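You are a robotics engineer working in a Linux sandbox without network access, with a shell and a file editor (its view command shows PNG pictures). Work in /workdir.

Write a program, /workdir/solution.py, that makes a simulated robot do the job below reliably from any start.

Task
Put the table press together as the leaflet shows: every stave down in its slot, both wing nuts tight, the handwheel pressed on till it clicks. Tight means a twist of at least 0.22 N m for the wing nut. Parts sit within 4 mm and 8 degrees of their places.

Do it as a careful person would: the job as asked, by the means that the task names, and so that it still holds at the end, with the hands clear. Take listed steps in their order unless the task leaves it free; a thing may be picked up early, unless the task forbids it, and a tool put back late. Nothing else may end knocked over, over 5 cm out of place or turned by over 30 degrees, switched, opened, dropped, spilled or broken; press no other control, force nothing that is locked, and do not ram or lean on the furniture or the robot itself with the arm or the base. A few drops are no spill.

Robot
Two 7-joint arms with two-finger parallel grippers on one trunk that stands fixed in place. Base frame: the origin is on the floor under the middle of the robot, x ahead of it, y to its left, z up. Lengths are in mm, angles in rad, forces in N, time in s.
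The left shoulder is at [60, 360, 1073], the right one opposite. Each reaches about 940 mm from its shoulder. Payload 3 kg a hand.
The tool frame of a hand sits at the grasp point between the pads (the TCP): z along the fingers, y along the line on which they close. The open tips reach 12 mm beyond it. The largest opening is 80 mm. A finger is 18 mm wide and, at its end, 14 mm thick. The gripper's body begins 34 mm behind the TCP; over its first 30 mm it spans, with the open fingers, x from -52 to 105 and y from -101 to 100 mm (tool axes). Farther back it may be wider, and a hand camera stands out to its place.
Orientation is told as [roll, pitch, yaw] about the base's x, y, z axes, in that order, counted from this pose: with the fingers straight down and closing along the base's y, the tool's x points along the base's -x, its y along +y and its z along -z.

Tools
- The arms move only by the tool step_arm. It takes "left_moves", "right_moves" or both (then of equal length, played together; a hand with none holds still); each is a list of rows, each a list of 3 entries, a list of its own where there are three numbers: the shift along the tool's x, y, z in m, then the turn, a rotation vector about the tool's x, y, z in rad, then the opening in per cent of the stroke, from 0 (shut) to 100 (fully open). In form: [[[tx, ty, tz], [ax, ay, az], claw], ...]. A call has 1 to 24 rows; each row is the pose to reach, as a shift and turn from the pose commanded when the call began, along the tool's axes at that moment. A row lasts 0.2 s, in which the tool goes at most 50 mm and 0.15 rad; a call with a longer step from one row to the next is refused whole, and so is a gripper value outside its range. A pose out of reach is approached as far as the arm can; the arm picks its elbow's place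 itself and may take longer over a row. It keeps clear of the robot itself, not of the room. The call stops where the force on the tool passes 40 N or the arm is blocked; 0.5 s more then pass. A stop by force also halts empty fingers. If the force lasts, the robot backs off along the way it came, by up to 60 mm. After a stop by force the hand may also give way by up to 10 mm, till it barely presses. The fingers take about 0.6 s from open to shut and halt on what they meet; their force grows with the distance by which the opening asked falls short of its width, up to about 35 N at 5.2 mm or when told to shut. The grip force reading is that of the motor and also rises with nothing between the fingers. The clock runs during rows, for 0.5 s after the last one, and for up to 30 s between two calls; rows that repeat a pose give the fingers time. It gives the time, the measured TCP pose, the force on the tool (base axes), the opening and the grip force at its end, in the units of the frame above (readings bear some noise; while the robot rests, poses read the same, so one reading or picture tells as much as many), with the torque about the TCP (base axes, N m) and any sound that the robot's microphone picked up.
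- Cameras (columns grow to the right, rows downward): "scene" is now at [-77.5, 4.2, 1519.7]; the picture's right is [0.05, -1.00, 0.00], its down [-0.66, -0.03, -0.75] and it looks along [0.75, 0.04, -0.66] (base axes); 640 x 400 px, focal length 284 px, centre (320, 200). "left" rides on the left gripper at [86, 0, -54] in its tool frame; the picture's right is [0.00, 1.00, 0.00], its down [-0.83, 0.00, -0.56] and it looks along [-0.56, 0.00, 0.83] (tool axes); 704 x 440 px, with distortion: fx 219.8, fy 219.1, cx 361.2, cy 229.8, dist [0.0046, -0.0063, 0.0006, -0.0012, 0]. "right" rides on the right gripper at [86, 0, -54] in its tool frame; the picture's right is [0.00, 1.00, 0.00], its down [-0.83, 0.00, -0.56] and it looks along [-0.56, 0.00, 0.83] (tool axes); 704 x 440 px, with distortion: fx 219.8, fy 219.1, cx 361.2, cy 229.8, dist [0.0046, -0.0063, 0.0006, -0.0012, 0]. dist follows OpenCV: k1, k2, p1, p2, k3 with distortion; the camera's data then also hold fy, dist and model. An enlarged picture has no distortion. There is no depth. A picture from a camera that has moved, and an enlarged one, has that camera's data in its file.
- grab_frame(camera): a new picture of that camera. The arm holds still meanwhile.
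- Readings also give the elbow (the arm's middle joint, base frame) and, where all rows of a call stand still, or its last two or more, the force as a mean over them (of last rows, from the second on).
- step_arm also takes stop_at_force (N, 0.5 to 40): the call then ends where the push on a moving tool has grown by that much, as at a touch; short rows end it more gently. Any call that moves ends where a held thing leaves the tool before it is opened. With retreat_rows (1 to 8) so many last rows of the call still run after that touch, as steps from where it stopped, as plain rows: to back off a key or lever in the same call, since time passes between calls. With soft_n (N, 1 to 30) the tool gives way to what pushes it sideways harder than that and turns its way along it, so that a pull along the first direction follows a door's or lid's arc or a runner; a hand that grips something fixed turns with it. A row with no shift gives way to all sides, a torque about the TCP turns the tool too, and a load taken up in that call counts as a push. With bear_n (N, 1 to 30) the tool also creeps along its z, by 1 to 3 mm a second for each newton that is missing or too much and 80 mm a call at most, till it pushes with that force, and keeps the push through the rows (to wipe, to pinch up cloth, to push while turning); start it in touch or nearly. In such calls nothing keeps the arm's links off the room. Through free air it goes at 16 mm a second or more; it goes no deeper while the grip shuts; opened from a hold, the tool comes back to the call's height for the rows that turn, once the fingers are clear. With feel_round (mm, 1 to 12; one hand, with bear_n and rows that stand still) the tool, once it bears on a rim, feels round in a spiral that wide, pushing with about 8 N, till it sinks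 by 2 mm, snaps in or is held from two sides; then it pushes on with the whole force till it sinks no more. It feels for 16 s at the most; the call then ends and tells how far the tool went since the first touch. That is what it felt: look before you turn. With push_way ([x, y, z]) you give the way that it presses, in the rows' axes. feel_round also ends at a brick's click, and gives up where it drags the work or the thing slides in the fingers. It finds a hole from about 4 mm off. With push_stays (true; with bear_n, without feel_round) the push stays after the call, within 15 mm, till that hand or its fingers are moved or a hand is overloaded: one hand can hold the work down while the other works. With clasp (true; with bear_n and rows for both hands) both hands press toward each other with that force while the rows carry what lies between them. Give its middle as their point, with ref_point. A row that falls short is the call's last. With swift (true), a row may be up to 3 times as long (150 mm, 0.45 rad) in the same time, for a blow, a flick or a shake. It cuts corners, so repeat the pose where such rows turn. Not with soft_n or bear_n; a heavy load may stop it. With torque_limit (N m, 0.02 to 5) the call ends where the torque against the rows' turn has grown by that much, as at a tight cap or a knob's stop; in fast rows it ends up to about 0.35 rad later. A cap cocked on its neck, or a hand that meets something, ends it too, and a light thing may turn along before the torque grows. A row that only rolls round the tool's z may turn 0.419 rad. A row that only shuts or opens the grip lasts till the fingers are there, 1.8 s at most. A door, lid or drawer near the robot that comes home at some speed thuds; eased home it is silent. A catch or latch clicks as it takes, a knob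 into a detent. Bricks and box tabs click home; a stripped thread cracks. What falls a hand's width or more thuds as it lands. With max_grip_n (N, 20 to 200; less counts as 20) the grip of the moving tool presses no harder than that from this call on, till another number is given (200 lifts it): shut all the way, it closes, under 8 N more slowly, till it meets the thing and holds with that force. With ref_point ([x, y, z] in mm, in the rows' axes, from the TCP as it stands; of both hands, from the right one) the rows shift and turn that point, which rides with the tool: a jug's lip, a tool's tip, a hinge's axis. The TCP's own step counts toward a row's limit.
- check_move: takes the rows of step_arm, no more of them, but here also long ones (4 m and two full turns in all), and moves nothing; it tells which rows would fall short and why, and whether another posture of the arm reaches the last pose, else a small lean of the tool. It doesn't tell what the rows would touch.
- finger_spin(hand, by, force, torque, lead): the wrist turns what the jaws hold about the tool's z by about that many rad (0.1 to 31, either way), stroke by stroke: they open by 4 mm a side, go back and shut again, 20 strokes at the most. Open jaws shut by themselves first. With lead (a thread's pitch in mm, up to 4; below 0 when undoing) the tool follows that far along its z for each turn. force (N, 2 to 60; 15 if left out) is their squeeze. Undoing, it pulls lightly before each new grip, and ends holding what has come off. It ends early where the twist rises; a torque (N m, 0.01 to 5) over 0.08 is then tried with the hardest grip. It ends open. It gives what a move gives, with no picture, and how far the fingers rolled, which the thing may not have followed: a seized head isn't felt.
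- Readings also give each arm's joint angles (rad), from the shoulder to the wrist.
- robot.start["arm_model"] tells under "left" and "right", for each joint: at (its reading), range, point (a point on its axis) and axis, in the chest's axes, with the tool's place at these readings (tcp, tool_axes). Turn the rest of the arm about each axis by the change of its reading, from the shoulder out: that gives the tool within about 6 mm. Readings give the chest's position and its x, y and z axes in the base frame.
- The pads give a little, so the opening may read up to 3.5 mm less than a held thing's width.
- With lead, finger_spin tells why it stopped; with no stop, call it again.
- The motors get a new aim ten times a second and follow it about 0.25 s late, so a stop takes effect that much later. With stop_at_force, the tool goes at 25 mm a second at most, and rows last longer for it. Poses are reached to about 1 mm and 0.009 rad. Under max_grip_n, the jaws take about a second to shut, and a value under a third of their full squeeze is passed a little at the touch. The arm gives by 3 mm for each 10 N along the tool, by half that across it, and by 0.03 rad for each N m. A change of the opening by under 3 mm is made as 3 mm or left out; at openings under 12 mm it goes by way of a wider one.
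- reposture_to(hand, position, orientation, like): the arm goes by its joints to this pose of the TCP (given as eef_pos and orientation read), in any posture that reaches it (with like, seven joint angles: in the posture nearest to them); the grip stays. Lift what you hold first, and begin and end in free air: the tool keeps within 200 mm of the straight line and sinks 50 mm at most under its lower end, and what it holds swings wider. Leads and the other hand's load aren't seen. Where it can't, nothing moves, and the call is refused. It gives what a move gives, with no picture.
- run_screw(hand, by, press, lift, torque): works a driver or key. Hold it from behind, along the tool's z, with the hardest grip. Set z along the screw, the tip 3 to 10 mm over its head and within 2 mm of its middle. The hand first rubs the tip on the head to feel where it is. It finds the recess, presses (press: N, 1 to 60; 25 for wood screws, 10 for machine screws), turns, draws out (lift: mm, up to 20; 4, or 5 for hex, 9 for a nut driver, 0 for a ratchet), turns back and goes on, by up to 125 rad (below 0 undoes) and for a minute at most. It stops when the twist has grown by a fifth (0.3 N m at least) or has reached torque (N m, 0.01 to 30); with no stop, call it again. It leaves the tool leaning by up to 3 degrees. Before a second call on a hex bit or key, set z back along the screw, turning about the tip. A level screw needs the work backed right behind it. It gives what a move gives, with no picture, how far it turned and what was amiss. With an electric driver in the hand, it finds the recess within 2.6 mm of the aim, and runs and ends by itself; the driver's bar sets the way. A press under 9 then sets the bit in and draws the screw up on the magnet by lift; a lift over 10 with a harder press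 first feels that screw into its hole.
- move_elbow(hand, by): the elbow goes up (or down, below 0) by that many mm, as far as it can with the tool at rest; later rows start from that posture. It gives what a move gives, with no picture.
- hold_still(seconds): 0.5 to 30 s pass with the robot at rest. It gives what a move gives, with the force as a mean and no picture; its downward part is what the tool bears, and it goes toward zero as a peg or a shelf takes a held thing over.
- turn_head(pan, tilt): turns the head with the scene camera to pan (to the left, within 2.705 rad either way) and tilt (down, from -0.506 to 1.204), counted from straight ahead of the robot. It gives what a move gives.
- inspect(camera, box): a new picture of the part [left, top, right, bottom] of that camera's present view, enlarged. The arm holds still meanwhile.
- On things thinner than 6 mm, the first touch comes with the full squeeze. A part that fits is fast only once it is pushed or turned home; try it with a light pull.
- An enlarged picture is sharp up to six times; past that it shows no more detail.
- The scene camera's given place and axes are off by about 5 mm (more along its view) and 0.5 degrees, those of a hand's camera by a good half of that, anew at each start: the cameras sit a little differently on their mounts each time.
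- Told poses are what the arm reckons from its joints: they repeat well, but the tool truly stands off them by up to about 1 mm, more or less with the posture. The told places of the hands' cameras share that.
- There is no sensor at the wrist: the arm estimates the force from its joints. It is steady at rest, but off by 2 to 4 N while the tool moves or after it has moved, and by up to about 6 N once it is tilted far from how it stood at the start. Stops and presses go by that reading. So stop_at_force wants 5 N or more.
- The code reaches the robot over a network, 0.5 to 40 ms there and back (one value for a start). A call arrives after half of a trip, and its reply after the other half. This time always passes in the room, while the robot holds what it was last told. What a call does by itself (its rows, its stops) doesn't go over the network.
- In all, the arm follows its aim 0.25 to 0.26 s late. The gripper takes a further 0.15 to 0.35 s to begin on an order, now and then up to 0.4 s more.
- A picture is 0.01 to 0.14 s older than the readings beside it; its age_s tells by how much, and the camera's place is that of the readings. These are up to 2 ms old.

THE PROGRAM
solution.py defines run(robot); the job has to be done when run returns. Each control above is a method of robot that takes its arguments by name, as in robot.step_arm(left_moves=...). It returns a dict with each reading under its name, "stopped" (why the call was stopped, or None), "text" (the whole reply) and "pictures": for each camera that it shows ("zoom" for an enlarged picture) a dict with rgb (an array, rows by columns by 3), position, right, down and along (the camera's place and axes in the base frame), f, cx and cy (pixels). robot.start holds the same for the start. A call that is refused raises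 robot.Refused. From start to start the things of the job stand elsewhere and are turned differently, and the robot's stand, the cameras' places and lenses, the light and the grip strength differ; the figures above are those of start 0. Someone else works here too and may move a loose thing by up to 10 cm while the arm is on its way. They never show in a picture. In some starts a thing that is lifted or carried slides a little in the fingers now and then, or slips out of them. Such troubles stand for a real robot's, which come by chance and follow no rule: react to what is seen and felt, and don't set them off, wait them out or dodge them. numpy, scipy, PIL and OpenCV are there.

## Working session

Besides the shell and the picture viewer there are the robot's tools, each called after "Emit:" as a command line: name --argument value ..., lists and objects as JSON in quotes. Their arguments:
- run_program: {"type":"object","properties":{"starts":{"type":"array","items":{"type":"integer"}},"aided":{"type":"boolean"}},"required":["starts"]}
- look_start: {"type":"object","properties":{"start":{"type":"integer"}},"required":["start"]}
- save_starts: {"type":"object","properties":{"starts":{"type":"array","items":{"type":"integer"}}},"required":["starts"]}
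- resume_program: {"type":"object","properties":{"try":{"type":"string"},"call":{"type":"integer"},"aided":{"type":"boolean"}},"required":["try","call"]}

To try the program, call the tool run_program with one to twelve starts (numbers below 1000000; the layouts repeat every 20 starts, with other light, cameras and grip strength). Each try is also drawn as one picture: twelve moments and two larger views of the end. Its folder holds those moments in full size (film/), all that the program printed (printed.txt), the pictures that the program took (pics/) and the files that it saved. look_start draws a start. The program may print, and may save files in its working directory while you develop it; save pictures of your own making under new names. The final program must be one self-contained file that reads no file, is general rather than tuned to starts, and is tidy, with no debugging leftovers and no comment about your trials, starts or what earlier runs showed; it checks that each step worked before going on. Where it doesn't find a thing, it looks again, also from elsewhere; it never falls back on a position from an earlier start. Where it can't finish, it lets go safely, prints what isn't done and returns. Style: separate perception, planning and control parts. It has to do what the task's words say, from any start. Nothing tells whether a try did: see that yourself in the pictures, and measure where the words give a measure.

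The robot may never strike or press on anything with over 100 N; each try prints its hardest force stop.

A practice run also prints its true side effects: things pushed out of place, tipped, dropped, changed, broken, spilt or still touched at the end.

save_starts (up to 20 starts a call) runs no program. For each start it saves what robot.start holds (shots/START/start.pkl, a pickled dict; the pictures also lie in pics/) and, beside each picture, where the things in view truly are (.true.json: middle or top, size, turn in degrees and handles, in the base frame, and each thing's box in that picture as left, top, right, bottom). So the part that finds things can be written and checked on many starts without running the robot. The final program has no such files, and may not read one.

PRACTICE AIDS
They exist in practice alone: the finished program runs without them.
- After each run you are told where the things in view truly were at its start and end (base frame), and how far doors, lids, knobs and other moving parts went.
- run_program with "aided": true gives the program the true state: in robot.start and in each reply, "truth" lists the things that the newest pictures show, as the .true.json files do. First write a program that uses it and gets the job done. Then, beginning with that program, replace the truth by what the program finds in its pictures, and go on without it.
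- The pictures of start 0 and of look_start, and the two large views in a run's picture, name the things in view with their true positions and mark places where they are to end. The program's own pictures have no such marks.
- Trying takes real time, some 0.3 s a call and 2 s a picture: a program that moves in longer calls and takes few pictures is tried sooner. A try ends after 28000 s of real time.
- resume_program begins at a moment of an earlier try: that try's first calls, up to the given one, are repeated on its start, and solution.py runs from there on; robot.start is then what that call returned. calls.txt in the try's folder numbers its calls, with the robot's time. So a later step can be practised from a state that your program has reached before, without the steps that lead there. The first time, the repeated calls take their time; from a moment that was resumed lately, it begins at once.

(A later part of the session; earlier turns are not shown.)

```bash
cd /workdir && cat src/e_job.py; cat dev/log.py; cat dev/build.py dev/ed.py dev/viz.py dev/plan_all.py dev/layouts.py
```

```text
# =============================================================================
# The job: the leaflet's steps, each one checked before the next
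# =============================================================================

STRIPS = [((560, 1020), (y - 190, y + 190)) for y in (-380, 0, 380)]
SEEN, SEEN_AFAR = 0.55, 0.42
ATTEMPTS = 6

STAVE_TOP = SLOT_FLOOR + 2 * STAVE_HALF[2]
BEAM_TOP = POST_SHOULDER + BEAM_HIGH - BEAM_LOW
SIDES = (("left", POST_Y), ("right", -POST_Y))
STEPS = [
    ("the strainer plate", PLATE, upright(z=PLATE_FLOOR)),
    *((f"the stave at {bearing} degrees", STAVE, slot_place(bearing))
      for bearing in (0, 30, -30, 60, -60, -90, 90, 120, -120, 150, -150, 180)),
    ("the hoop", HOOP, upright(z=STAVE_TOP - HOOP_LEDGE)),
    ("the press head", HEAD, upright(z=POST_SHOULDER - BEAM_LOW)),
    *((f"the {side} washer", WASHER, upright(0, y, BEAM_TOP)) for side, y in SIDES),
    *((f"the {side} wing nut", NUT, upright(0, y, BEAM_TOP + WASHER_HEIGHT)) for side, y in SIDES),
    ("the handwheel", WHEEL, upright(z=POST_SHOULDER - BEAM_LOW + SPINDLE_TOP - WHEEL_SOCKET)),
]


class Scout:
    """Points the cameras, and keeps the bench up to date with what they show."""

    def __init__(self, body, bench):
        self.body, self.bench = body, bench

    def use(self, side):
        return self.body.use(side, self.bench.things)

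    def scene_looks(self):
        self.use(None)
        return [(self.body.look(np.array([[x0, (y0 + y1) / 2, TABLE], [x1, (y0 + y1) / 2, TABLE + 140]]),
                                self.bench.things), ((x0, x1), (y0, y1))) for (x0, x1), (y0, y1) in STRIPS]

    def face(self, side, target, distance, yaw=0, elevation=60):
        """Brings a hand's camera to look at a point from this distance; the angles are in degrees."""
        arm, things = self.use(side), self.bench.things
        arm.opening = 80.0
        arm.travel(things, vantage(Room(things), side, target, distance, yaw * DEG, elevation * DEG))
        return arm

    def hand_look(self, area, distance):
        middle = np.r_[np.mean(area, 1), TABLE]
        arm = self.face("left" if middle[1] > 0 else "right", middle, distance)
        return arm.look(np.array(list(product(*area, [TABLE]))), self.bench.things), area

    def locate(self, thing, looks=None):
        """Searches the whole table for a thing: with the scene camera, then with the hands'."""
        found = find(thing, looks or self.scene_looks(), RESTS[thing.shape.name])
        if found.support < SEEN_AFAR and self.bench.things:
            found = find(thing, [self.hand_look(area, 430) for area in STRIPS], RESTS[thing.shape.name])
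        if found.support < SEEN_AFAR:
            raise Setback(f"the {thing.shape.name} isn't to be seen")
        return found.at

    def survey(self):
        """Finds everything on the table, and calibrates the cameras."""
        bench = self.bench
        bench.things.clear()
        for arm in self.body.arms.values():
            arm.move(PARKS[arm.side])
        looks = self.scene_looks()
        for shape in (BASE, RACK, BOARD, HOOP, WHEEL, PLATE, HEAD):
            bench.add(shape, self.locate(Thing(shape.joined(STOCK.get(shape, [])), np.eye(4)), looks))
        behind = ((bench.base.place[0] + 130, bench.base.place[0] + 390), (-260, 260))
        view = self.body.look(np.array(list(product(*behind, (TABLE, TABLE + 300)))), bench.things)
        found = find(Thing(LEAFLET, np.eye(4)), [(view, behind)], RESTS[LEAFLET.name])
        if found.support > 0.3:
            bench.add(LEAFLET, found.at)
        for side, way in (("right", -1), ("left", 1)):
            self.calibrate(side, way)
            arm = self.face(side, bench.base.place + (0, 250 * way, 0), 430)
            for thing in bench.loose():
                if (thing.place - bench.base.place)[1] * way > 0:
                    self.sight(arm, thing, 16)

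    def calibrate(self, side, way):
        """Measures the base, and how this hand's camera and the scene camera sit on their mounts."""
        base, things, views = self.bench.base, self.bench.things, []
        for yaw, elevation in ((0, 55), (-70 * way, 60), (20 * way, 42)):
            arm = self.face(side, base.place + 50 * UP, 300, yaw, elevation)
            views.append(arm.look(carry(base.at, np.array(list(product((-110, 110), (-130, 130), [50])))), things))
        guess = Thing(BASE, base.at, includes=(base,))
        at, arm.mount = calibrate(views, guess, arm.look(Thing(PADS, arm.tool).surroundings(10), []))
        if min(match(view, replace(guess, at=at), (1, 1, 1, 0.005, 0.005, 0.005)).support for view in views) < SEEN:
            raise Setback("the base can't be measured")
        change = level(at) @ inverse(level(base.at))
        for thing in things:
            thing.at = change @ thing.at
        base.at = at
        told = camera_pose(self.body.lenses["scene"])
        self.body.scene_mount = inverse(told) @ change @ told @ self.body.scene_mount

    def sight(self, arm, thing, span):
        """Measures a thing that is within a span of where it is expected; tells if it is."""
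        whole = self.bench.whole(thing)
        spin = 0.005 if thing.shape.symmetry == ROUND else 0.55 if thing.shape is WHEEL else 0.1
        view = arm.look(whole.surroundings(span + 8), self.bench.things)
        found = match(view, whole, (span, span, 1, 0.005, 0.005, spin), pose(thing.place))
        if found.support >= SEEN:
            self.bench.put(thing, found.at)
        return found.support >= SEEN

    def take_stock(self):
        """Looks the table over, and finds the things again that aren't where they were."""
        looks = self.scene_looks()
        for thing in self.bench.loose():
            whole = self.bench.whole(thing)
            views = [view for view, area in looks if area[1][0] <= thing.place[1] < area[1][1]]
            if thing.astray or not views or match(views[0], whole, (5, 5, 2, 0.01, 0.01, 0.05)).support < SEEN_AFAR:
                self.bench.put(thing, self.locate(whole, looks))
                thing.astray = False

    def measure_load(self, arm, margin):
        """Sees how the part sits in the fingers; gives the view."""
        load = arm.load
        load.thing.at = arm.tool @ load.grip
        view = arm.look(load.thing.surroundings(margin), self.bench.things)
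        found = match_held(view, load.thing, arm.tool)
        if found.support < 0.45:
            raise Setback(f"the {load.thing.shape.name} isn't seen in the fingers")
        load.grip, load.thing.at = inverse(arm.tool) @ found.at, found.at
        return view

    def check_seat(self, arm, thing, seat):
        """Measures a part that was put into a seat; tells how far above that it is."""
        things = self.bench.things
        thing.at = seat if thing.shape in (STAVE, HEAD) else pose(seat[:3, 3], level(thing.at)[:3, :3])
        arm.travel(things, backed_off(Room(things), arm.side, arm.aim, arm.opening))
        spin = {NUT: 1.6, WHEEL: 0.55}.get(thing.shape, 0.03)
        view = arm.look(thing.surroundings(20), things)
        found = match(view, thing, (3, 3, 3, 0.04, 0.04, spin))
        if found.support < 0.85:
            proud = match(view, Thing(thing.shape, raised(thing.at, 10), includes=(thing,)), (3, 3, 12, 0.1, 0.1, spin))
            found = proud if proud.support > found.support + 0.1 else found
        if found.support < SEEN:
            thing.holder, thing.astray = None, True
            raise Setback(f"the {thing.shape.name} isn't seen in its place")
        thing.at = found.at
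        return (found.at - seat)[2, 3]


class Job:
    """Puts the parts in, one after the other."""

    def __init__(self, robot):
        self.body, self.bench = Body(robot), Bench()
        self.scout = Scout(self.body, self.bench)
        self.things = self.bench.things
        self.done = {}

    def approach(self, transfer):
        """Goes to a part and looks at it; tells whether it is where the plan took it to be."""
        arm, thing = self.scout.use(transfer.side), transfer.thing
        above = raised(transfer.start @ transfer.grip.tool, 40)
        arm.opening = transfer.grip.opening
        arm.travel(self.things, backed_off(Room(others(self.things, thing)), arm.side, above, arm.opening))
        before = thing.at
        sought = thing.holder if thing.holder and thing.holder.shape in STOCK else thing
        if not self.scout.sight(arm, sought, 8):
            sought.astray = True
            self.scout.take_stock()
            return False
        transfer.start = thing.at @ inverse(before) @ transfer.start
        if thing.shape in (PLATE, HOOP, WHEEL):
            transfer.start = pose(thing.place, turn("z", yaw_of(before) - yaw_of(thing.at)) @ transfer.start[:3, :3])
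        return gap_between(before, thing.at) < 3.5 and (thing.shape is WHEEL or angle_between(before, thing.at) < 0.05)

    def take(self, transfer):
        """Grasps a part, and lifts it or drags it to its goal; gives the arm."""
        arm, thing = self.body.arms[transfer.side], transfer.thing
        tool = transfer.start @ transfer.grip.tool
        arm.move(raised(tool, 40), pace=0.6)
        arm.grasp(thing, tool, transfer.grip)
        thing.holder = None
        if transfer.dragged:
            arm.move(shifted(tool, (transfer.goal.at - transfer.start)[:3, 3] * (1, 1, 0)), pace=0.2)
            arm.release()
            arm.rise(45)
        else:
            arm.move(raised(tool, 20), pace=0.15)
            arm.move(raised(tool, lift_of(thing)), pace=0.6)
        return arm

    def hover(self, arm, goals, goal):
        """Carries the load to above a goal, or above a better one if it has slid in the fingers; gives that goal."""
        load = arm.load
        for _ in range(ATTEMPTS):
            if not goal:
                grip = Grip(inverse(load.grip), load.opening, load.width)
                goal = best_goal(Room(others(self.things, load.thing)), arm.side, grip, goals)[0]
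            if not goal:
                break
            before = load.grip
            arm.travel(self.things, raised(goal.at, goal.drop) @ inverse(load.grip))
            self.scout.measure_load(arm, 22)
            if gap_between(before, load.grip) < 4.5 and angle_between(before, load.grip) < 0.06:
                arm.move(raised(goal.at, goal.drop) @ inverse(load.grip),
                         raised(goal.at, goal.entry + 9) @ inverse(load.grip), pace=0.4)
                return goal
            goal = None
        raise Setback(f"the {load.thing.shape.name} sits badly in the fingers")

    def set_down(self, arm, goals, goal=None):
        """Stands the load on the table."""
        thing, goal = arm.load.thing, self.hover(arm, goals, goal)
        arm.sink(30)
        arm.release()
        thing.at = level(thing.at, goal.at[2, 3])
        arm.rise(40)

    def put_in(self, arm, holder, goals, goal):
        """Puts the load into one of the goals in the base or the rack, and lets go of it."""
        thing = arm.load.thing
        for pecks in PECKS:
            goal = self.hover(arm, goals, goal)
            seen = match(self.scout.measure_load(arm, 45), holder, (1.5, 1.5, 1, 0.004, 0.004, 0.006))
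            aimed = goal.moved(seen.at @ inverse(holder.at)) if seen.support > 0.65 and seen.count > 60 else goal
            if arm.insert(aimed, pecks):
                break
            arm.rise(goal.drop - goal.entry - 3)
        else:
            raise Setback(f"the {thing.shape.name} doesn't go in")
        if thing.shape is WHEEL and not arm.press_till_click():
            raise Setback("the handwheel doesn't click")
        if goal.lean:
            upright_pose, opening, _ = nudge_pose(Room(others(self.things, thing)), arm.side, arm.tool, aimed, 0)
            if upright_pose is None:
                raise Setback("there is no room to stand the stave up")
        arm.release(opening if goal.lean else None)
        thing.holder = holder
        if goal.lean:
            arm.move(upright_pose, pace=0.08)
        arm.rise(40)

    def fit(self, shape, seat):
        """Brings a loose part of this shape into its seat in the press; gives the part and the arm."""
        base, goals = self.bench.base, goals_for(shape, seat)
        for _ in range(2 * ATTEMPTS):
            parts = sorted(others(self.bench.all(shape), *self.done.values()), key=lambda p: gap_between(p.at, base.at))
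            transfer = plan_next(self.things, [p for p in parts if p.holder in (None, base)] or parts, goals)
            if not transfer:
                raise Setback(f"no arm can bring the {shape.name} to its place")
            if not self.approach(transfer):
                continue
            arm, thing = self.take(transfer), transfer.thing
            if transfer.goals is goals:
                self.put_in(arm, base, goals, transfer.goal)
                return thing, arm
            if transfer.goal.entry:
                self.put_in(arm, self.bench.one(RACK), transfer.goals, transfer.goal)
                thing.at = transfer.goals[0].at
            elif not transfer.dragged:
                self.set_down(arm, transfer.goals, transfer.goal)
        raise Setback(f"the {shape.name} keeps getting away")

    def run_down(self, nut, seat, room):
        """Cranks a wing nut down its stud; gives the arm."""
        centre, height = seat[:3, 3], max((nut.at - seat)[2, 3], 0)
        posture = plan_posture(room, np.arange(-120, 121, 30) * DEG, lambda lean, yaw: [
            beside_hub(centre + 9 * UP, lean, yaw, bearing) for bearing in np.arange(0, 360, 45) * DEG], 0)
        if not posture:
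            raise Setback("no hand can go round the wing nut")
        side, lean, yaw = posture
        arm, turns = self.scout.use(side), np.arange(0, height / THREAD_LEAD + 2, 1 / 24)
        poses = [beside_hub(centre + UP * (9 + max(height - k * THREAD_LEAD, 0)), lean, yaw,
                            yaw_of(nut.at) + math.pi / 2 - 2 * math.pi * k) for k in turns]
        arm.opening = 0.0
        arm.travel(self.things, raised(poses[0], 35))
        arm.crank(poses)
        return arm

    def twist_home(self, nut, seat, room):
        """One stroke on a wing nut that is down; gives the arm, and whether the nut got tight."""
        def stroke(lean, yaw, step=15):
            return [leaning(seat[:3, 3] + 6 * UP, lean, yaw - k * DEG) for k in range(0, 91, step)]

        posture = plan_posture(room, yaw_of(nut.at) - 15 * DEG + np.array([0, math.pi]), stroke, FORK_OPENING + 5)
        if not posture:
            raise Setback("no hand can twist the wing nut")
        arm, poses = self.scout.use(posture[0]), stroke(*posture[1:], 5)
        arm.opening = FORK_OPENING
        arm.travel(self.things, raised(poses[0], 40))
        return arm, arm.twist(poses, seat[:3, 3])

    def tighten(self, nut, seat):
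        room = Room(others(self.things, nut, *self.bench.all(WASHER)))
        for _ in range(ATTEMPTS):
            if (nut.at - seat)[2, 3] > 1.5:
                arm, tight = self.run_down(nut, seat, room), False
< truncated lines 296-319 >
...           arm.release()
                lost.astray = True
            if gap_between(arm.aim, PARKS[arm.side]) > 20:
                arm.rise(45)
            if arm.load:
                self.set_down(arm, sum(table_places(self.things, arm.load.thing), []))

    def persist(self, action, *arguments):
        """Does something; after a setback, it frees the hands, looks the table over and tries again."""
        for attempt in range(ATTEMPTS):
            try:
                if attempt:
                    self.free_hands()
                if attempt and self.done is not None and action != self.scout.survey:
                    self.scout.take_stock()
                return action(*arguments)
            except (Setback, self.body.robot.Refused) as trouble:
                reason = str(trouble)
        raise Setback(reason)

    def run(self):
        try:
            self.persist(self.scout.survey)
            for step in STEPS:
                self.persist(self.step, *step)
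        except Setback as trouble:
            print(f"Stopped, because {trouble}.")
            print("Not done:", ", ".join(name for name, *_ in STEPS if name not in self.done))
        try:
            self.free_hands()
            self.scout.use(None)
        except (Setback, self.body.robot.Refused) as trouble:
            print(f"The hands aren't parked, because {trouble}.")


def run(robot):
    Job(robot).run()
# development only: logging and state snapshots around the job
import time, pickle, os, sys
np.set_printoptions(precision=1, suppress=True, linewidth=200)
LOG = {'calls': 0, 't0': time.time()}
def show(at): return f"{at[:3,3]}r{np.degrees(Rotation.from_matrix(at[:3,:3]).as_euler('xyz'))}"
def say(*a): print(f"[{LOG['calls']}]", *a, flush=True)
_call, _reaches, _match, _find, _plan_next, _step, _cal = Body.call, Arm.reaches, match, find, plan_next, Job.step, calibrate
def call(self, name, **k):
    r = _call(self, name, **k); LOG['calls'] += 1; LOG['clock'] = r.get('clock', LOG.get('clock')); LOG['truth'] = r.get('truth')
    extra = [l for l in r['text'].split('\n') if any(w in l for w in ('sound', 'click', 'thud', 'crack', 'heard', 'micro'))]
    if extra and not LOG.get('keys'): LOG['keys'] = 1; say({k: v for k, v in r.items() if k not in ('truth', 'pictures', 'text') and 'left' not in k and 'right' not in k})
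    if name == 'step_arm' and (r['stopped'] and 'changed by as' not in r['stopped'] or extra):
        s = 'left' if 'left_moves' in k else 'right'
        say('STOP', (r['stopped'] or '')[:70], extra, 'F', np.array(r[s + '_wrist_force']), 'p', np.array(r[s + '_eef_pos']), 'w', r[s + '_gripper_width'])
    return r
def reaches(self, poses):
    robot = self.body.robot
    class Spy:
        def check_move(_, **k): LOG['check'] = robot.check_move(**k); return LOG['check']
    self.body.robot = Spy(); ok = _reaches(self, poses); self.body.robot = robot; LOG['calls'] += LOG.get('count_checks', 1)
    if not ok and LOG.get('short') != show(poses[-1]):
        LOG['short'] = show(poses[-1]); say('falls short', self.side, show(self.aim), show(poses[-1]), self.reading('joint angles').round(2).tolist(), LOG['check']['text'][:260])
    return ok
def match(view, thing, spans, frame=None, keep=3):
    m = _match(view, thing, spans, frame, keep)
    if not LOG.get('quiet'): say(f'  see {thing.shape.name} d{show(inverse(thing.at) @ m.at)} s={m.support:.2f} n={m.count}')
    return m
_held = match_held
def match_held(view, thing, tool):
    LOG['quiet'] = 1; m = _held(view, thing, tool); LOG['quiet'] = 0
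    say(f'  held {thing.shape.name} d{show(inverse(thing.at) @ m.at)} s={m.support:.2f} n={m.count}', true_of(thing.shape, m.at)); return m
def true_of(shape, at):
    c = carry(at, np.array([0, 0, (shape.balls[:, 2].max() + shape.balls[:, 2].min()) / 2]))
    T = [t for t in LOG.get('truth') or [] if t['name'] == shape.name]
    if not T: return ''
    t = min(T, key=lambda t: np.linalg.norm(t['centre'] - c))
    return f"TRUE-est {t['centre'] - c} " + str({k: v for k, v in t.items() if k not in ('name', 'centre', 'box', 'size', 'boxes')})[:90]
def find(thing, looks, rests):
    LOG['quiet'] = 1; m = _find(thing, looks, rests); LOG['quiet'] = 0
    say(f'  find {thing.shape.name} {show(m.at)} s={m.support:.2f} n={m.count}'); return m
def calibrate(*a):
    LOG['quiet'] = 1; r = _cal(*a); LOG['quiet'] = 0; say('calib', show(r[0]), show(r[1])); return r
def plan_next(things, parts, goals):
    t0 = time.time(); t = _plan_next(things, parts, goals)
    say('plan', t and f"{t.side} {t.thing.shape.name} at {t.start[:2,3]} h{t.grip.tool[2,3]:.0f} tilt {np.degrees(math.acos(-t.grip.tool[2,2])):.0f} lean {t.goal.lean/DEG:.0f} cost {t.cost:.0f}" + ('' if t.goals is goals else f' {"DRAG" if t.dragged else "RELAY"} {show(t.goal.at)}'), f'{time.time()-t0:.0f}s')
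    return t
def traced(cls, name, after):
    old = getattr(cls, name)
    def new(self, *a, **k):
        r = old(self, *a, **k); say(' ', name, after(self, r, *a)); return r
    setattr(cls, name, new)
_open = Arm.set_opening
def set_opening(self, o, **k):
    _open(self, o, **k)
    if o == 0: say('  shut w=', self.width, 'F', self.reading('wrist_force'))
Arm.set_opening = set_opening
traced(Arm, 'sink', lambda s, r, *a: f'{r} ' + (f"{(s.tool @ s.load.grip - LOG['goal'].at)[:3,3]}" if s.load and 'goal' in LOG else ''))
traced(Arm, 'wiggle', lambda s, r, *a: a)
traced(Arm, 'twist_about', lambda s, r, *a: f'{r:.2f} w={s.width}')
_insert = Arm.insert
def insert(self, goal, p): LOG['goal'] = goal; return _insert(self, goal, p)
_init = Setback.__init__
def setback(self, *a):
    _init(self, *a); say('SETBACK', *a)
    LOG['setbacks'] = LOG.get('setbacks', 0) + 1
    if LOG['setbacks'] > MAX_SETBACKS: raise SystemExit
MAX_SETBACKS = 4
SHAPES = {s.name: s for s in (BASE, STAVE, RACK, PLATE, HOOP, HEAD, BOARD, WASHER, NUT, WHEEL, LEAFLET)}
def snapshot(job):
    T = job.things; ix = lambda t: None if t is None else T.index(t)
    return dict(things=[(t.shape.name, t.at, ix(t.holder)) for t in T], done={k: ix(v) for k, v in job.done.items()}, lenses=job.body.lenses,
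                scene=job.body.scene_mount, arms={s: (a.mount, a.aim, a.opening) for s, a in job.body.arms.items()}, calls=LOG['calls'])
def restore(job, d):
    T = job.things; T += [Thing(SHAPES[n], at) for n, at, _ in d['things']]
    for t, (_, _, h) in zip(T, d['things']): t.holder = None if h is None else T[h]
    job.done = {k: v and T[v] for k, v in d['done'].items()}; job.body.lenses = d['lenses']; job.body.scene_mount = d['scene']; LOG['calls'] = d['calls']
    for s, a in job.body.arms.items(): a.mount, a.aim, a.opening = d['arms'][s]
def step(self, name, *a):
    if name in self.done: return
    if STOP_AT and STOP_AT in name: raise SystemExit
    k = [s[0] for s in STEPS].index(name)
    if k in SKIP: self.done[name] = None; return
    if LOG.get('k') != k: LOG['k'] = k; pickle.dump(snapshot(self), open(f'state{k}.pkl', 'wb'))
    say(f"=== {k} {name} clock={LOG.get('clock')} real={time.time()-LOG['t0']:.0f}")
    return _step(self, name, *a)
Body.call, Arm.reaches, Arm.insert, Job.step, Setback.__init__ = call, reaches, insert, step, setback
def run(robot):
    job = Job(robot)
    if RESUME: restore(job, pickle.load(open(RESUME, 'rb'))); job.scout.survey = lambda: None
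    try: job.run()
    except SystemExit: pass
    say(f"end clock={LOG.get('clock')} real={time.time()-LOG['t0']:.0f}")
    print('.' * int(os.environ.get('PAD', 1600)))
"""python3 dev/build.py [-|dev [RUN K] [stop=NAME] [extra.py]]: writes solution.py; also /tmp/press.py (library only)."""
import sys,glob,pickle
lib=''.join(open(f).read() for f in sorted(glob.glob('/workdir/src/[a-z]_*.py')))
open('/tmp/press.py','w').write(lib)
a=sys.argv[1:]
if a[:1]==['-']: sys.exit()
if a[:1]==['dev']:
    skip=[int(k) for x in a if x.startswith('skip=') for r in x[5:].split(',') for k in range(int(r.split('-')[0]),int(r.split('-')[-1])+1)]
    stop=[x[5:] for x in a if x.startswith('stop=')]; extra=[x for x in a if x.endswith('.py')]; a=[x for x in a if '=' not in x and x not in extra]
    path=None
    if len(a)>1:
        path=sorted(glob.glob(f'/workdir/runs/{a[1]}*'))[0]+f'/state{a[2]}.pkl'; print(path,'call',pickle.load(open(path,'rb'))['calls'])
    lib+=f'\n\nRESUME, STOP_AT, SKIP = {path!r}, {stop[0] if stop else None!r}, {skip!r}\n'+open('/workdir/dev/log.py').read()+''.join(open(x).read() for x in extra)
open('/workdir/solution.py','w').write(lib)
def sub(f,a,b,n=1):
    f='/workdir/src/'+{'a':'a_geometry.py','b':'b_perception.py','c':'c_planning.py','d':'d_control.py','e':'e_job.py'}[f] if len(f)==1 else f
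    s=open(f).read(); assert a in s,(f,a); assert n==0 or s.count(a)==1,(f,a,s.count(a)); open(f,'w').write(s.replace(a,b))
def block(f,start,end,new):
    """replaces from the text start up to (not including) the text end"""
    f='/workdir/src/'+{'a':'a_geometry.py','b':'b_perception.py','c':'c_planning.py','d':'d_control.py','e':'e_job.py'}[f] if len(f)==1 else f
    s=open(f).read(); assert s.count(start)==1,(start,s.count(start)); i=s.index(start); j=s.index(end,i+1) if end else len(s); open(f,'w').write(s[:i]+new+s[j:])
import sys; sys.path.insert(0,'/tmp'); sys.path.insert(0,'/workdir/dev')
from press import *
from tools import load
from PIL import Image
import time
np.set_printoptions(precision=2,suppress=True,linewidth=170)
def overlay(view,pairs,rot=True):
    im=np.clip(view.image,0,255).astype('u1').copy()
    for thing,at in pairs:
        p,w=view.edges_of(thing,at)
        if len(p)==0: continue
        u=view.project(p); al=unit(view.project(p+w)-u)
        off,st=view.nearest_edges(u,al,3)
        for q,o,s in zip(u,off,st):
            cv2.circle(im,(int(q[0]*16),int(q[1]*16)),18,(0,255,0) if s>1 and abs(o)<1.2 else (0,128,255),-1,cv2.LINE_AA,4)
    return im[::-1,::-1] if rot else im
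def sheet(ims,out='/tmp/a.png',cols=2,s=1):
    ims=[cv2.resize(i,None,fx=s,fy=s,interpolation=cv2.INTER_AREA) for i in ims]
    h=max(i.shape[0] for i in ims); w=max(i.shape[1] for i in ims)
    W=np.zeros((h*((len(ims)+cols-1)//cols),w*cols,3),'u1')
    for k,i in enumerate(ims): W[k//cols*h:k//cols*h+i.shape[0],k%cols*w:k%cols*w+i.shape[1]]=i
    Image.fromarray(W).save(out)
def show(at): return f"{at[:3,3]} r{np.degrees(Rotation.from_matrix(at[:3,:3]).as_euler('xyz'))}"
import pickle,glob
SHAPES={s.name:s for s in (BASE,STAVE,RACK,PLATE,HOOP,HEAD,BOARD,WASHER,NUT,WHEEL,LEAFLET)}
def state(run,k):
    d=pickle.load(open(sorted(glob.glob(f'/workdir/runs/{run}*'))[0]+f'/state{k}.pkl','rb'))
    T=[Thing(SHAPES[n],at) for n,at,_ in d['things']]
    for t,(_,_,h) in zip(T,d['things']): t.holder=None if h is None else T[h]
    return d,T
def pic(run,k): return load(glob.glob(f'/workdir/runs/{run}*/pics/{k:03d}_*.png')[0])
def crop(im,view,p,half=60,s=4):
    u=view.project(p).round().astype(int); im=np.pad(im,((half,half),(half,half),(0,0)))
    return cv2.resize(im[u[1]:u[1]+2*half,u[0]:u[0]+2*half][::-1,::-1],None,fx=s,fy=s,interpolation=cv2.INTER_CUBIC)
def picfile(run,call):
    """the picture of the first inspect at or after this call"""
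    d=sorted(glob.glob(f'/workdir/runs/{run}*'))[0]; calls=[int(l.split()[0]) for l in open(d+'/calls.txt') if 'inspect' in l]
    files=sorted(glob.glob(d+'/pics/*_zoom.png'),key=lambda f:int(f.split('/')[-1].split('_')[0])); calls=calls[-len(files):]
    return next(f for c,f in zip(calls,files) if c>=call)
def picat(run,call): return load(picfile(run,call))
"""python3 dev/plan_all.py RUN_startN|N ...: plans a whole layout offline"""
import sys; sys.path.insert(0,'/workdir/dev')
from layouts import *
def d(t):
    if t is None: return 'NONE'
    return f"{t.side[0]}{np.degrees(math.acos(-t.grip.tool[2,2])):.0f}"+(f"/{t.goal.lean/DEG:.0f}" if t.goal.lean else '')+(f"h{t.grip.tool[2,3]:.0f}" if t.thing.shape is STAVE and t.grip.tool[2,3]>90 else '')+f"({t.cost:.0f})"
only=[a[5:] for a in sys.argv if a.startswith('only=')]
for n in sys.argv[1:]:
    if '=' in n: continue
    t0=time.time()
    if n.isdigit(): b=bench_of(int(n))
    else: b=Bench(); b.things=state(n,0)[1]
    base=b.one(BASE); B=base.at; out=[]
    for name,shape,seat in STEPS:
        goals=goals_for(shape,B@seat); txt=name.split()[-2 if shape is STAVE else -1]+':'; t=None
        for k in range(5):
            parts=sorted([p for p in b.all(shape) if p.holder is not base],key=lambda p:gap_between(p.at,B))
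            if only and shape.name.split()[-1] not in only[0]: break
            t=plan_next(b.things,parts,goals); txt+=d(t)
            if t is None or t.goals is goals: break
            txt+=('~' if t.dragged else '>')+f'{t.thing.shape.name[:5]}{t.goal.at[:2,3].round()}'
            t.thing.at=t.goal.at if shape is not STAVE else t.goals[0].at
            if shape is not STAVE: t.thing.holder=None
        p=t.thing if t else parts[0]; p.at=B@seat; p.holder=base; out.append(txt)
    print(n,' '.join(out),f'{time.time()-t0:.0f}s',flush=True)
import sys,json,glob; sys.path.insert(0,'/workdir/dev')
from viz import *
BASES=[(789.5,50.4),(786,44),(810,38),(780,-16),(786,106),(828,-6),(798,-108),(786,56),(820,-58),(780,56),(764,48),(784,-50),(800,-2),(780,-56),(776,6),(774,92),(800,-104),(778,72),(790,-86),(788,-100)]
def truth(n):
    out={}
    for f in glob.glob(f'/workdir/shots/{n}/pics/*.true.json'):
        d=json.load(open(f)); d=d if isinstance(d,list) else d['things']
        for t in d: out[(t['name'],tuple(t['centre']))]=t
    return list(out.values())
if __name__=='__main__':
    for n in range(20):
        T=truth(n); st=np.array([t['centre'] for t in T if t['name']=='stave'])
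        print(n,BASES[n],len(st),st.mean(0)[:2].round() if len(st) else '',[(t['name'][:6],t['centre'][:2],t['yaw']) for t in T if t['name']!='stave'])
def layout(n):
    T=truth(n); g=lambda nm:[t for t in T if t['name']==nm]
    st=g('stave'); c=np.mean([t['centre'] for t in st],0); yaw=wrap((st[0]['yaw']+90)*DEG,math.pi)
    w={}
    w['base']=Thing(BASE,upright(*BASES[n],740)); w['rack']=Thing(RACK,upright(c[0],c[1],740,yaw))
    w['staves']=[Thing(STAVE,w['rack'].at@p) for p in RACK_PLACES]
    w['plate']=Thing(PLATE,upright(*g('strainer plate')[0]['centre'][:2],740)); w['hoop']=Thing(HOOP,upright(*g('hoop')[0]['centre'][:2],740))
    h=g('press head')[0]; w['head']=Thing(HEAD,upright(*h['centre'][:2],740,(h['yaw']+90)*DEG))
    a=g('washer')[0]; yaw=(a['yaw']+90)*DEG
    w['board']=Thing(BOARD,upright(*a['centre'][:2],740,yaw)@upright(35,-32))

    w['wheel']=Thing(WHEEL,upright(BASES[n][0]-150,BASES[n][1]-20,740))
    return w
def allthings(w): return [t for v in w.values() for t in (v if isinstance(v,list) else [v])]
WHEELS={0:(657.9,26.2),5:(692,-97),17:(886,-216),6:(632,-288)}
def bench_of(n):
    w=layout(n); b=Bench()
    if n in WHEELS: w['wheel'].at=upright(*WHEELS[n],740)
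    for k in ('base','rack','board','hoop','wheel','plate','head'): b.add(w[k].shape,w[k].at)
    return b
```

```bash
cd /workdir && sed -n 288,335p src/e_job.py; cat dev/p dev/pecks.py dev/pics.py dev/tools.py; ls runs | tail -30
```

```text
        arm.travel(self.things, raised(poses[0], 40))
        return arm, arm.twist(poses, seat[:3, 3])

    def tighten(self, nut, seat):
        room = Room(others(self.things, nut, *self.bench.all(WASHER)))
        for _ in range(ATTEMPTS):
            if (nut.at - seat)[2, 3] > 1.5:
                arm, tight = self.run_down(nut, seat, room), False
            else:
                arm, tight = self.twist_home(nut, seat, room)
            if self.scout.check_seat(arm, nut, seat) < 2 and tight:
                return
        raise Setback("the wing nut doesn't get tight")

    def step(self, name, shape, place):
        seat = self.bench.base.at @ place
        part = next((p for p in self.bench.held_by(self.bench.base) if p not in self.done.values()), None)
        if not part or shape not in (NUT, WHEEL):
            part, arm = self.fit(shape, seat)
            height = self.scout.check_seat(arm, part, seat)
            if shape is not NUT and (height > 3 or lean_of(part.at) > 5 * DEG):
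                raise Setback(f"{name} isn't down")
        if shape is NUT:
            self.tighten(part, seat)
        self.done[name] = part

    def free_hands(self):
        """Takes the hands up out of the work; what one of them holds is stood on the table."""
        for arm in self.body.arms.values():
            if arm.load and not arm.holding:
                lost = arm.load.thing
                arm.release()
                lost.astray = True
            if gap_between(arm.aim, PARKS[arm.side]) > 20:
                arm.rise(45)
            if arm.load:
                self.set_down(arm, sum(table_places(self.things, arm.load.thing), []))

    def persist(self, action, *arguments):
        """Does something; after a setback, it frees the hands, looks the table over and tries again."""
        for attempt in range(ATTEMPTS):
            try:
                if attempt:
                    self.free_hands()
                if attempt and self.done is not None and action != self.scout.survey:
                    self.scout.take_stock()
                return action(*arguments)
            except (Setback, self.body.robot.Refused) as trouble:
#!/bin/sh
# dev/p RUN [from] [to] : log of a run
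d=$(ls -d /workdir/runs/$1* | head -1)
grep -v '^\.\.\.' $d/printed.txt | cut -c1-${W:-170} | sed -n "${2:-1},${3:-\$}p"
import sys,glob,re
for d in sorted(glob.glob(f'/workdir/runs/{sys.argv[1]}_start*'),key=lambda s:int(s.split('start')[1])):
    out=[]
    for l in open(d+'/printed.txt'):
        m=re.search(r'=== (\d+)',l)
        if m: out.append(f' |{m[1]}')
        m=re.search(r'plan (\w).* tilt (\d+) lean (-?\d+)',l)
        if m and out: out.append(f" {m[1]}{m[2]}"+(f'/{m[3]}' if m[3]!='0' else '')+('R' if 'RELAY' in l else 'D' if 'DRAG' in l else ''))
        m=re.search(r'sink (\w+) \[(.*)\]',l)
        if m: out.append(f":{float(m[2].split()[2]):.0f}")
        m=re.search(r'held stave d\[(.*?)\]',l)
        if m and abs(float(m[1].split()[2]))>2.4: out.append(f"(s{float(m[1].split()[2]):.0f})")
        if 'wiggle' in l: out.append('w')
        if 'SETBACK' in l: out.append(' !'+l.split('SETBACK ')[1].strip()[:40])
    print(d.split('start')[1],''.join(out)[:int(sys.argv[2]) if len(sys.argv)>2 else 900])
"""python3 dev/pics.py COLS SCALE RUN:CALL ... -> /tmp/a.png (hand pictures turned upright)"""
import sys; sys.path.insert(0,'/workdir/dev')
from viz import *
ims=[]
for a in sys.argv[3:]:
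    run,cs=a.split(':')
    for c in cs.split(','):
        p=picat(run,int(c)); im=p['rgb'] if p['position'][0]<0 else p['rgb'][::-1,::-1]
        im=im.copy(); cv2.putText(im,f'{run}:{c}',(4,20),0,0.6,(255,255,0),2); ims.append(im)
sheet(ims,cols=int(sys.argv[1]),s=float(sys.argv[2]))
import json, numpy as np, cv2
from PIL import Image
def load(path):
    path=path.replace('.png','')
    d=json.load(open(path+'.json'))
    for k in ('position','right','down','along'): d[k]=np.array(d[k],float)
    d['rgb']=np.array(Image.open(path+'.png').convert('RGB'))
    return d
def ray(p,u,v):
    d=p['along']+p['right']*(u-p['cx'])/p['f']+p['down']*(v-p['cy'])/p.get('fy',p['f'])
    return d/np.linalg.norm(d)
def tri(obs):
    A=np.zeros((3,3)); b=np.zeros(3)
    for p,u,v in obs:
        d=ray(p,u,v); M=np.eye(3)-np.outer(d,d); A+=M; b+=M@p['position']
    X=np.linalg.solve(A,b)
    return X,[round(float(np.linalg.norm(np.cross(ray(p,u,v),X-p['position']))),1) for p,u,v in obs]
def onz(p,u,v,z):
    d=ray(p,u,v); return p['position']+d*(z-p['position'][2])/d[2]
def onplane(p,u,v,P,n):
    d=ray(p,u,v); return p['position']+d*((np.array(P)-p['position'])@n)/(d@n)
018_start9
019_start17
020_start0
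021_start0
022_start0
023_start0
024_start0
025_start0
026_start1
026_start2
026_start3
026_start4
026_start5
026_start6
027_start1
027_start10
027_start11
027_start12
027_start2
027_start3
027_start4
027_start5
027_start6
027_start7
027_start8
027_start9
028_start1
028_start11
028_start12
028_start9
```

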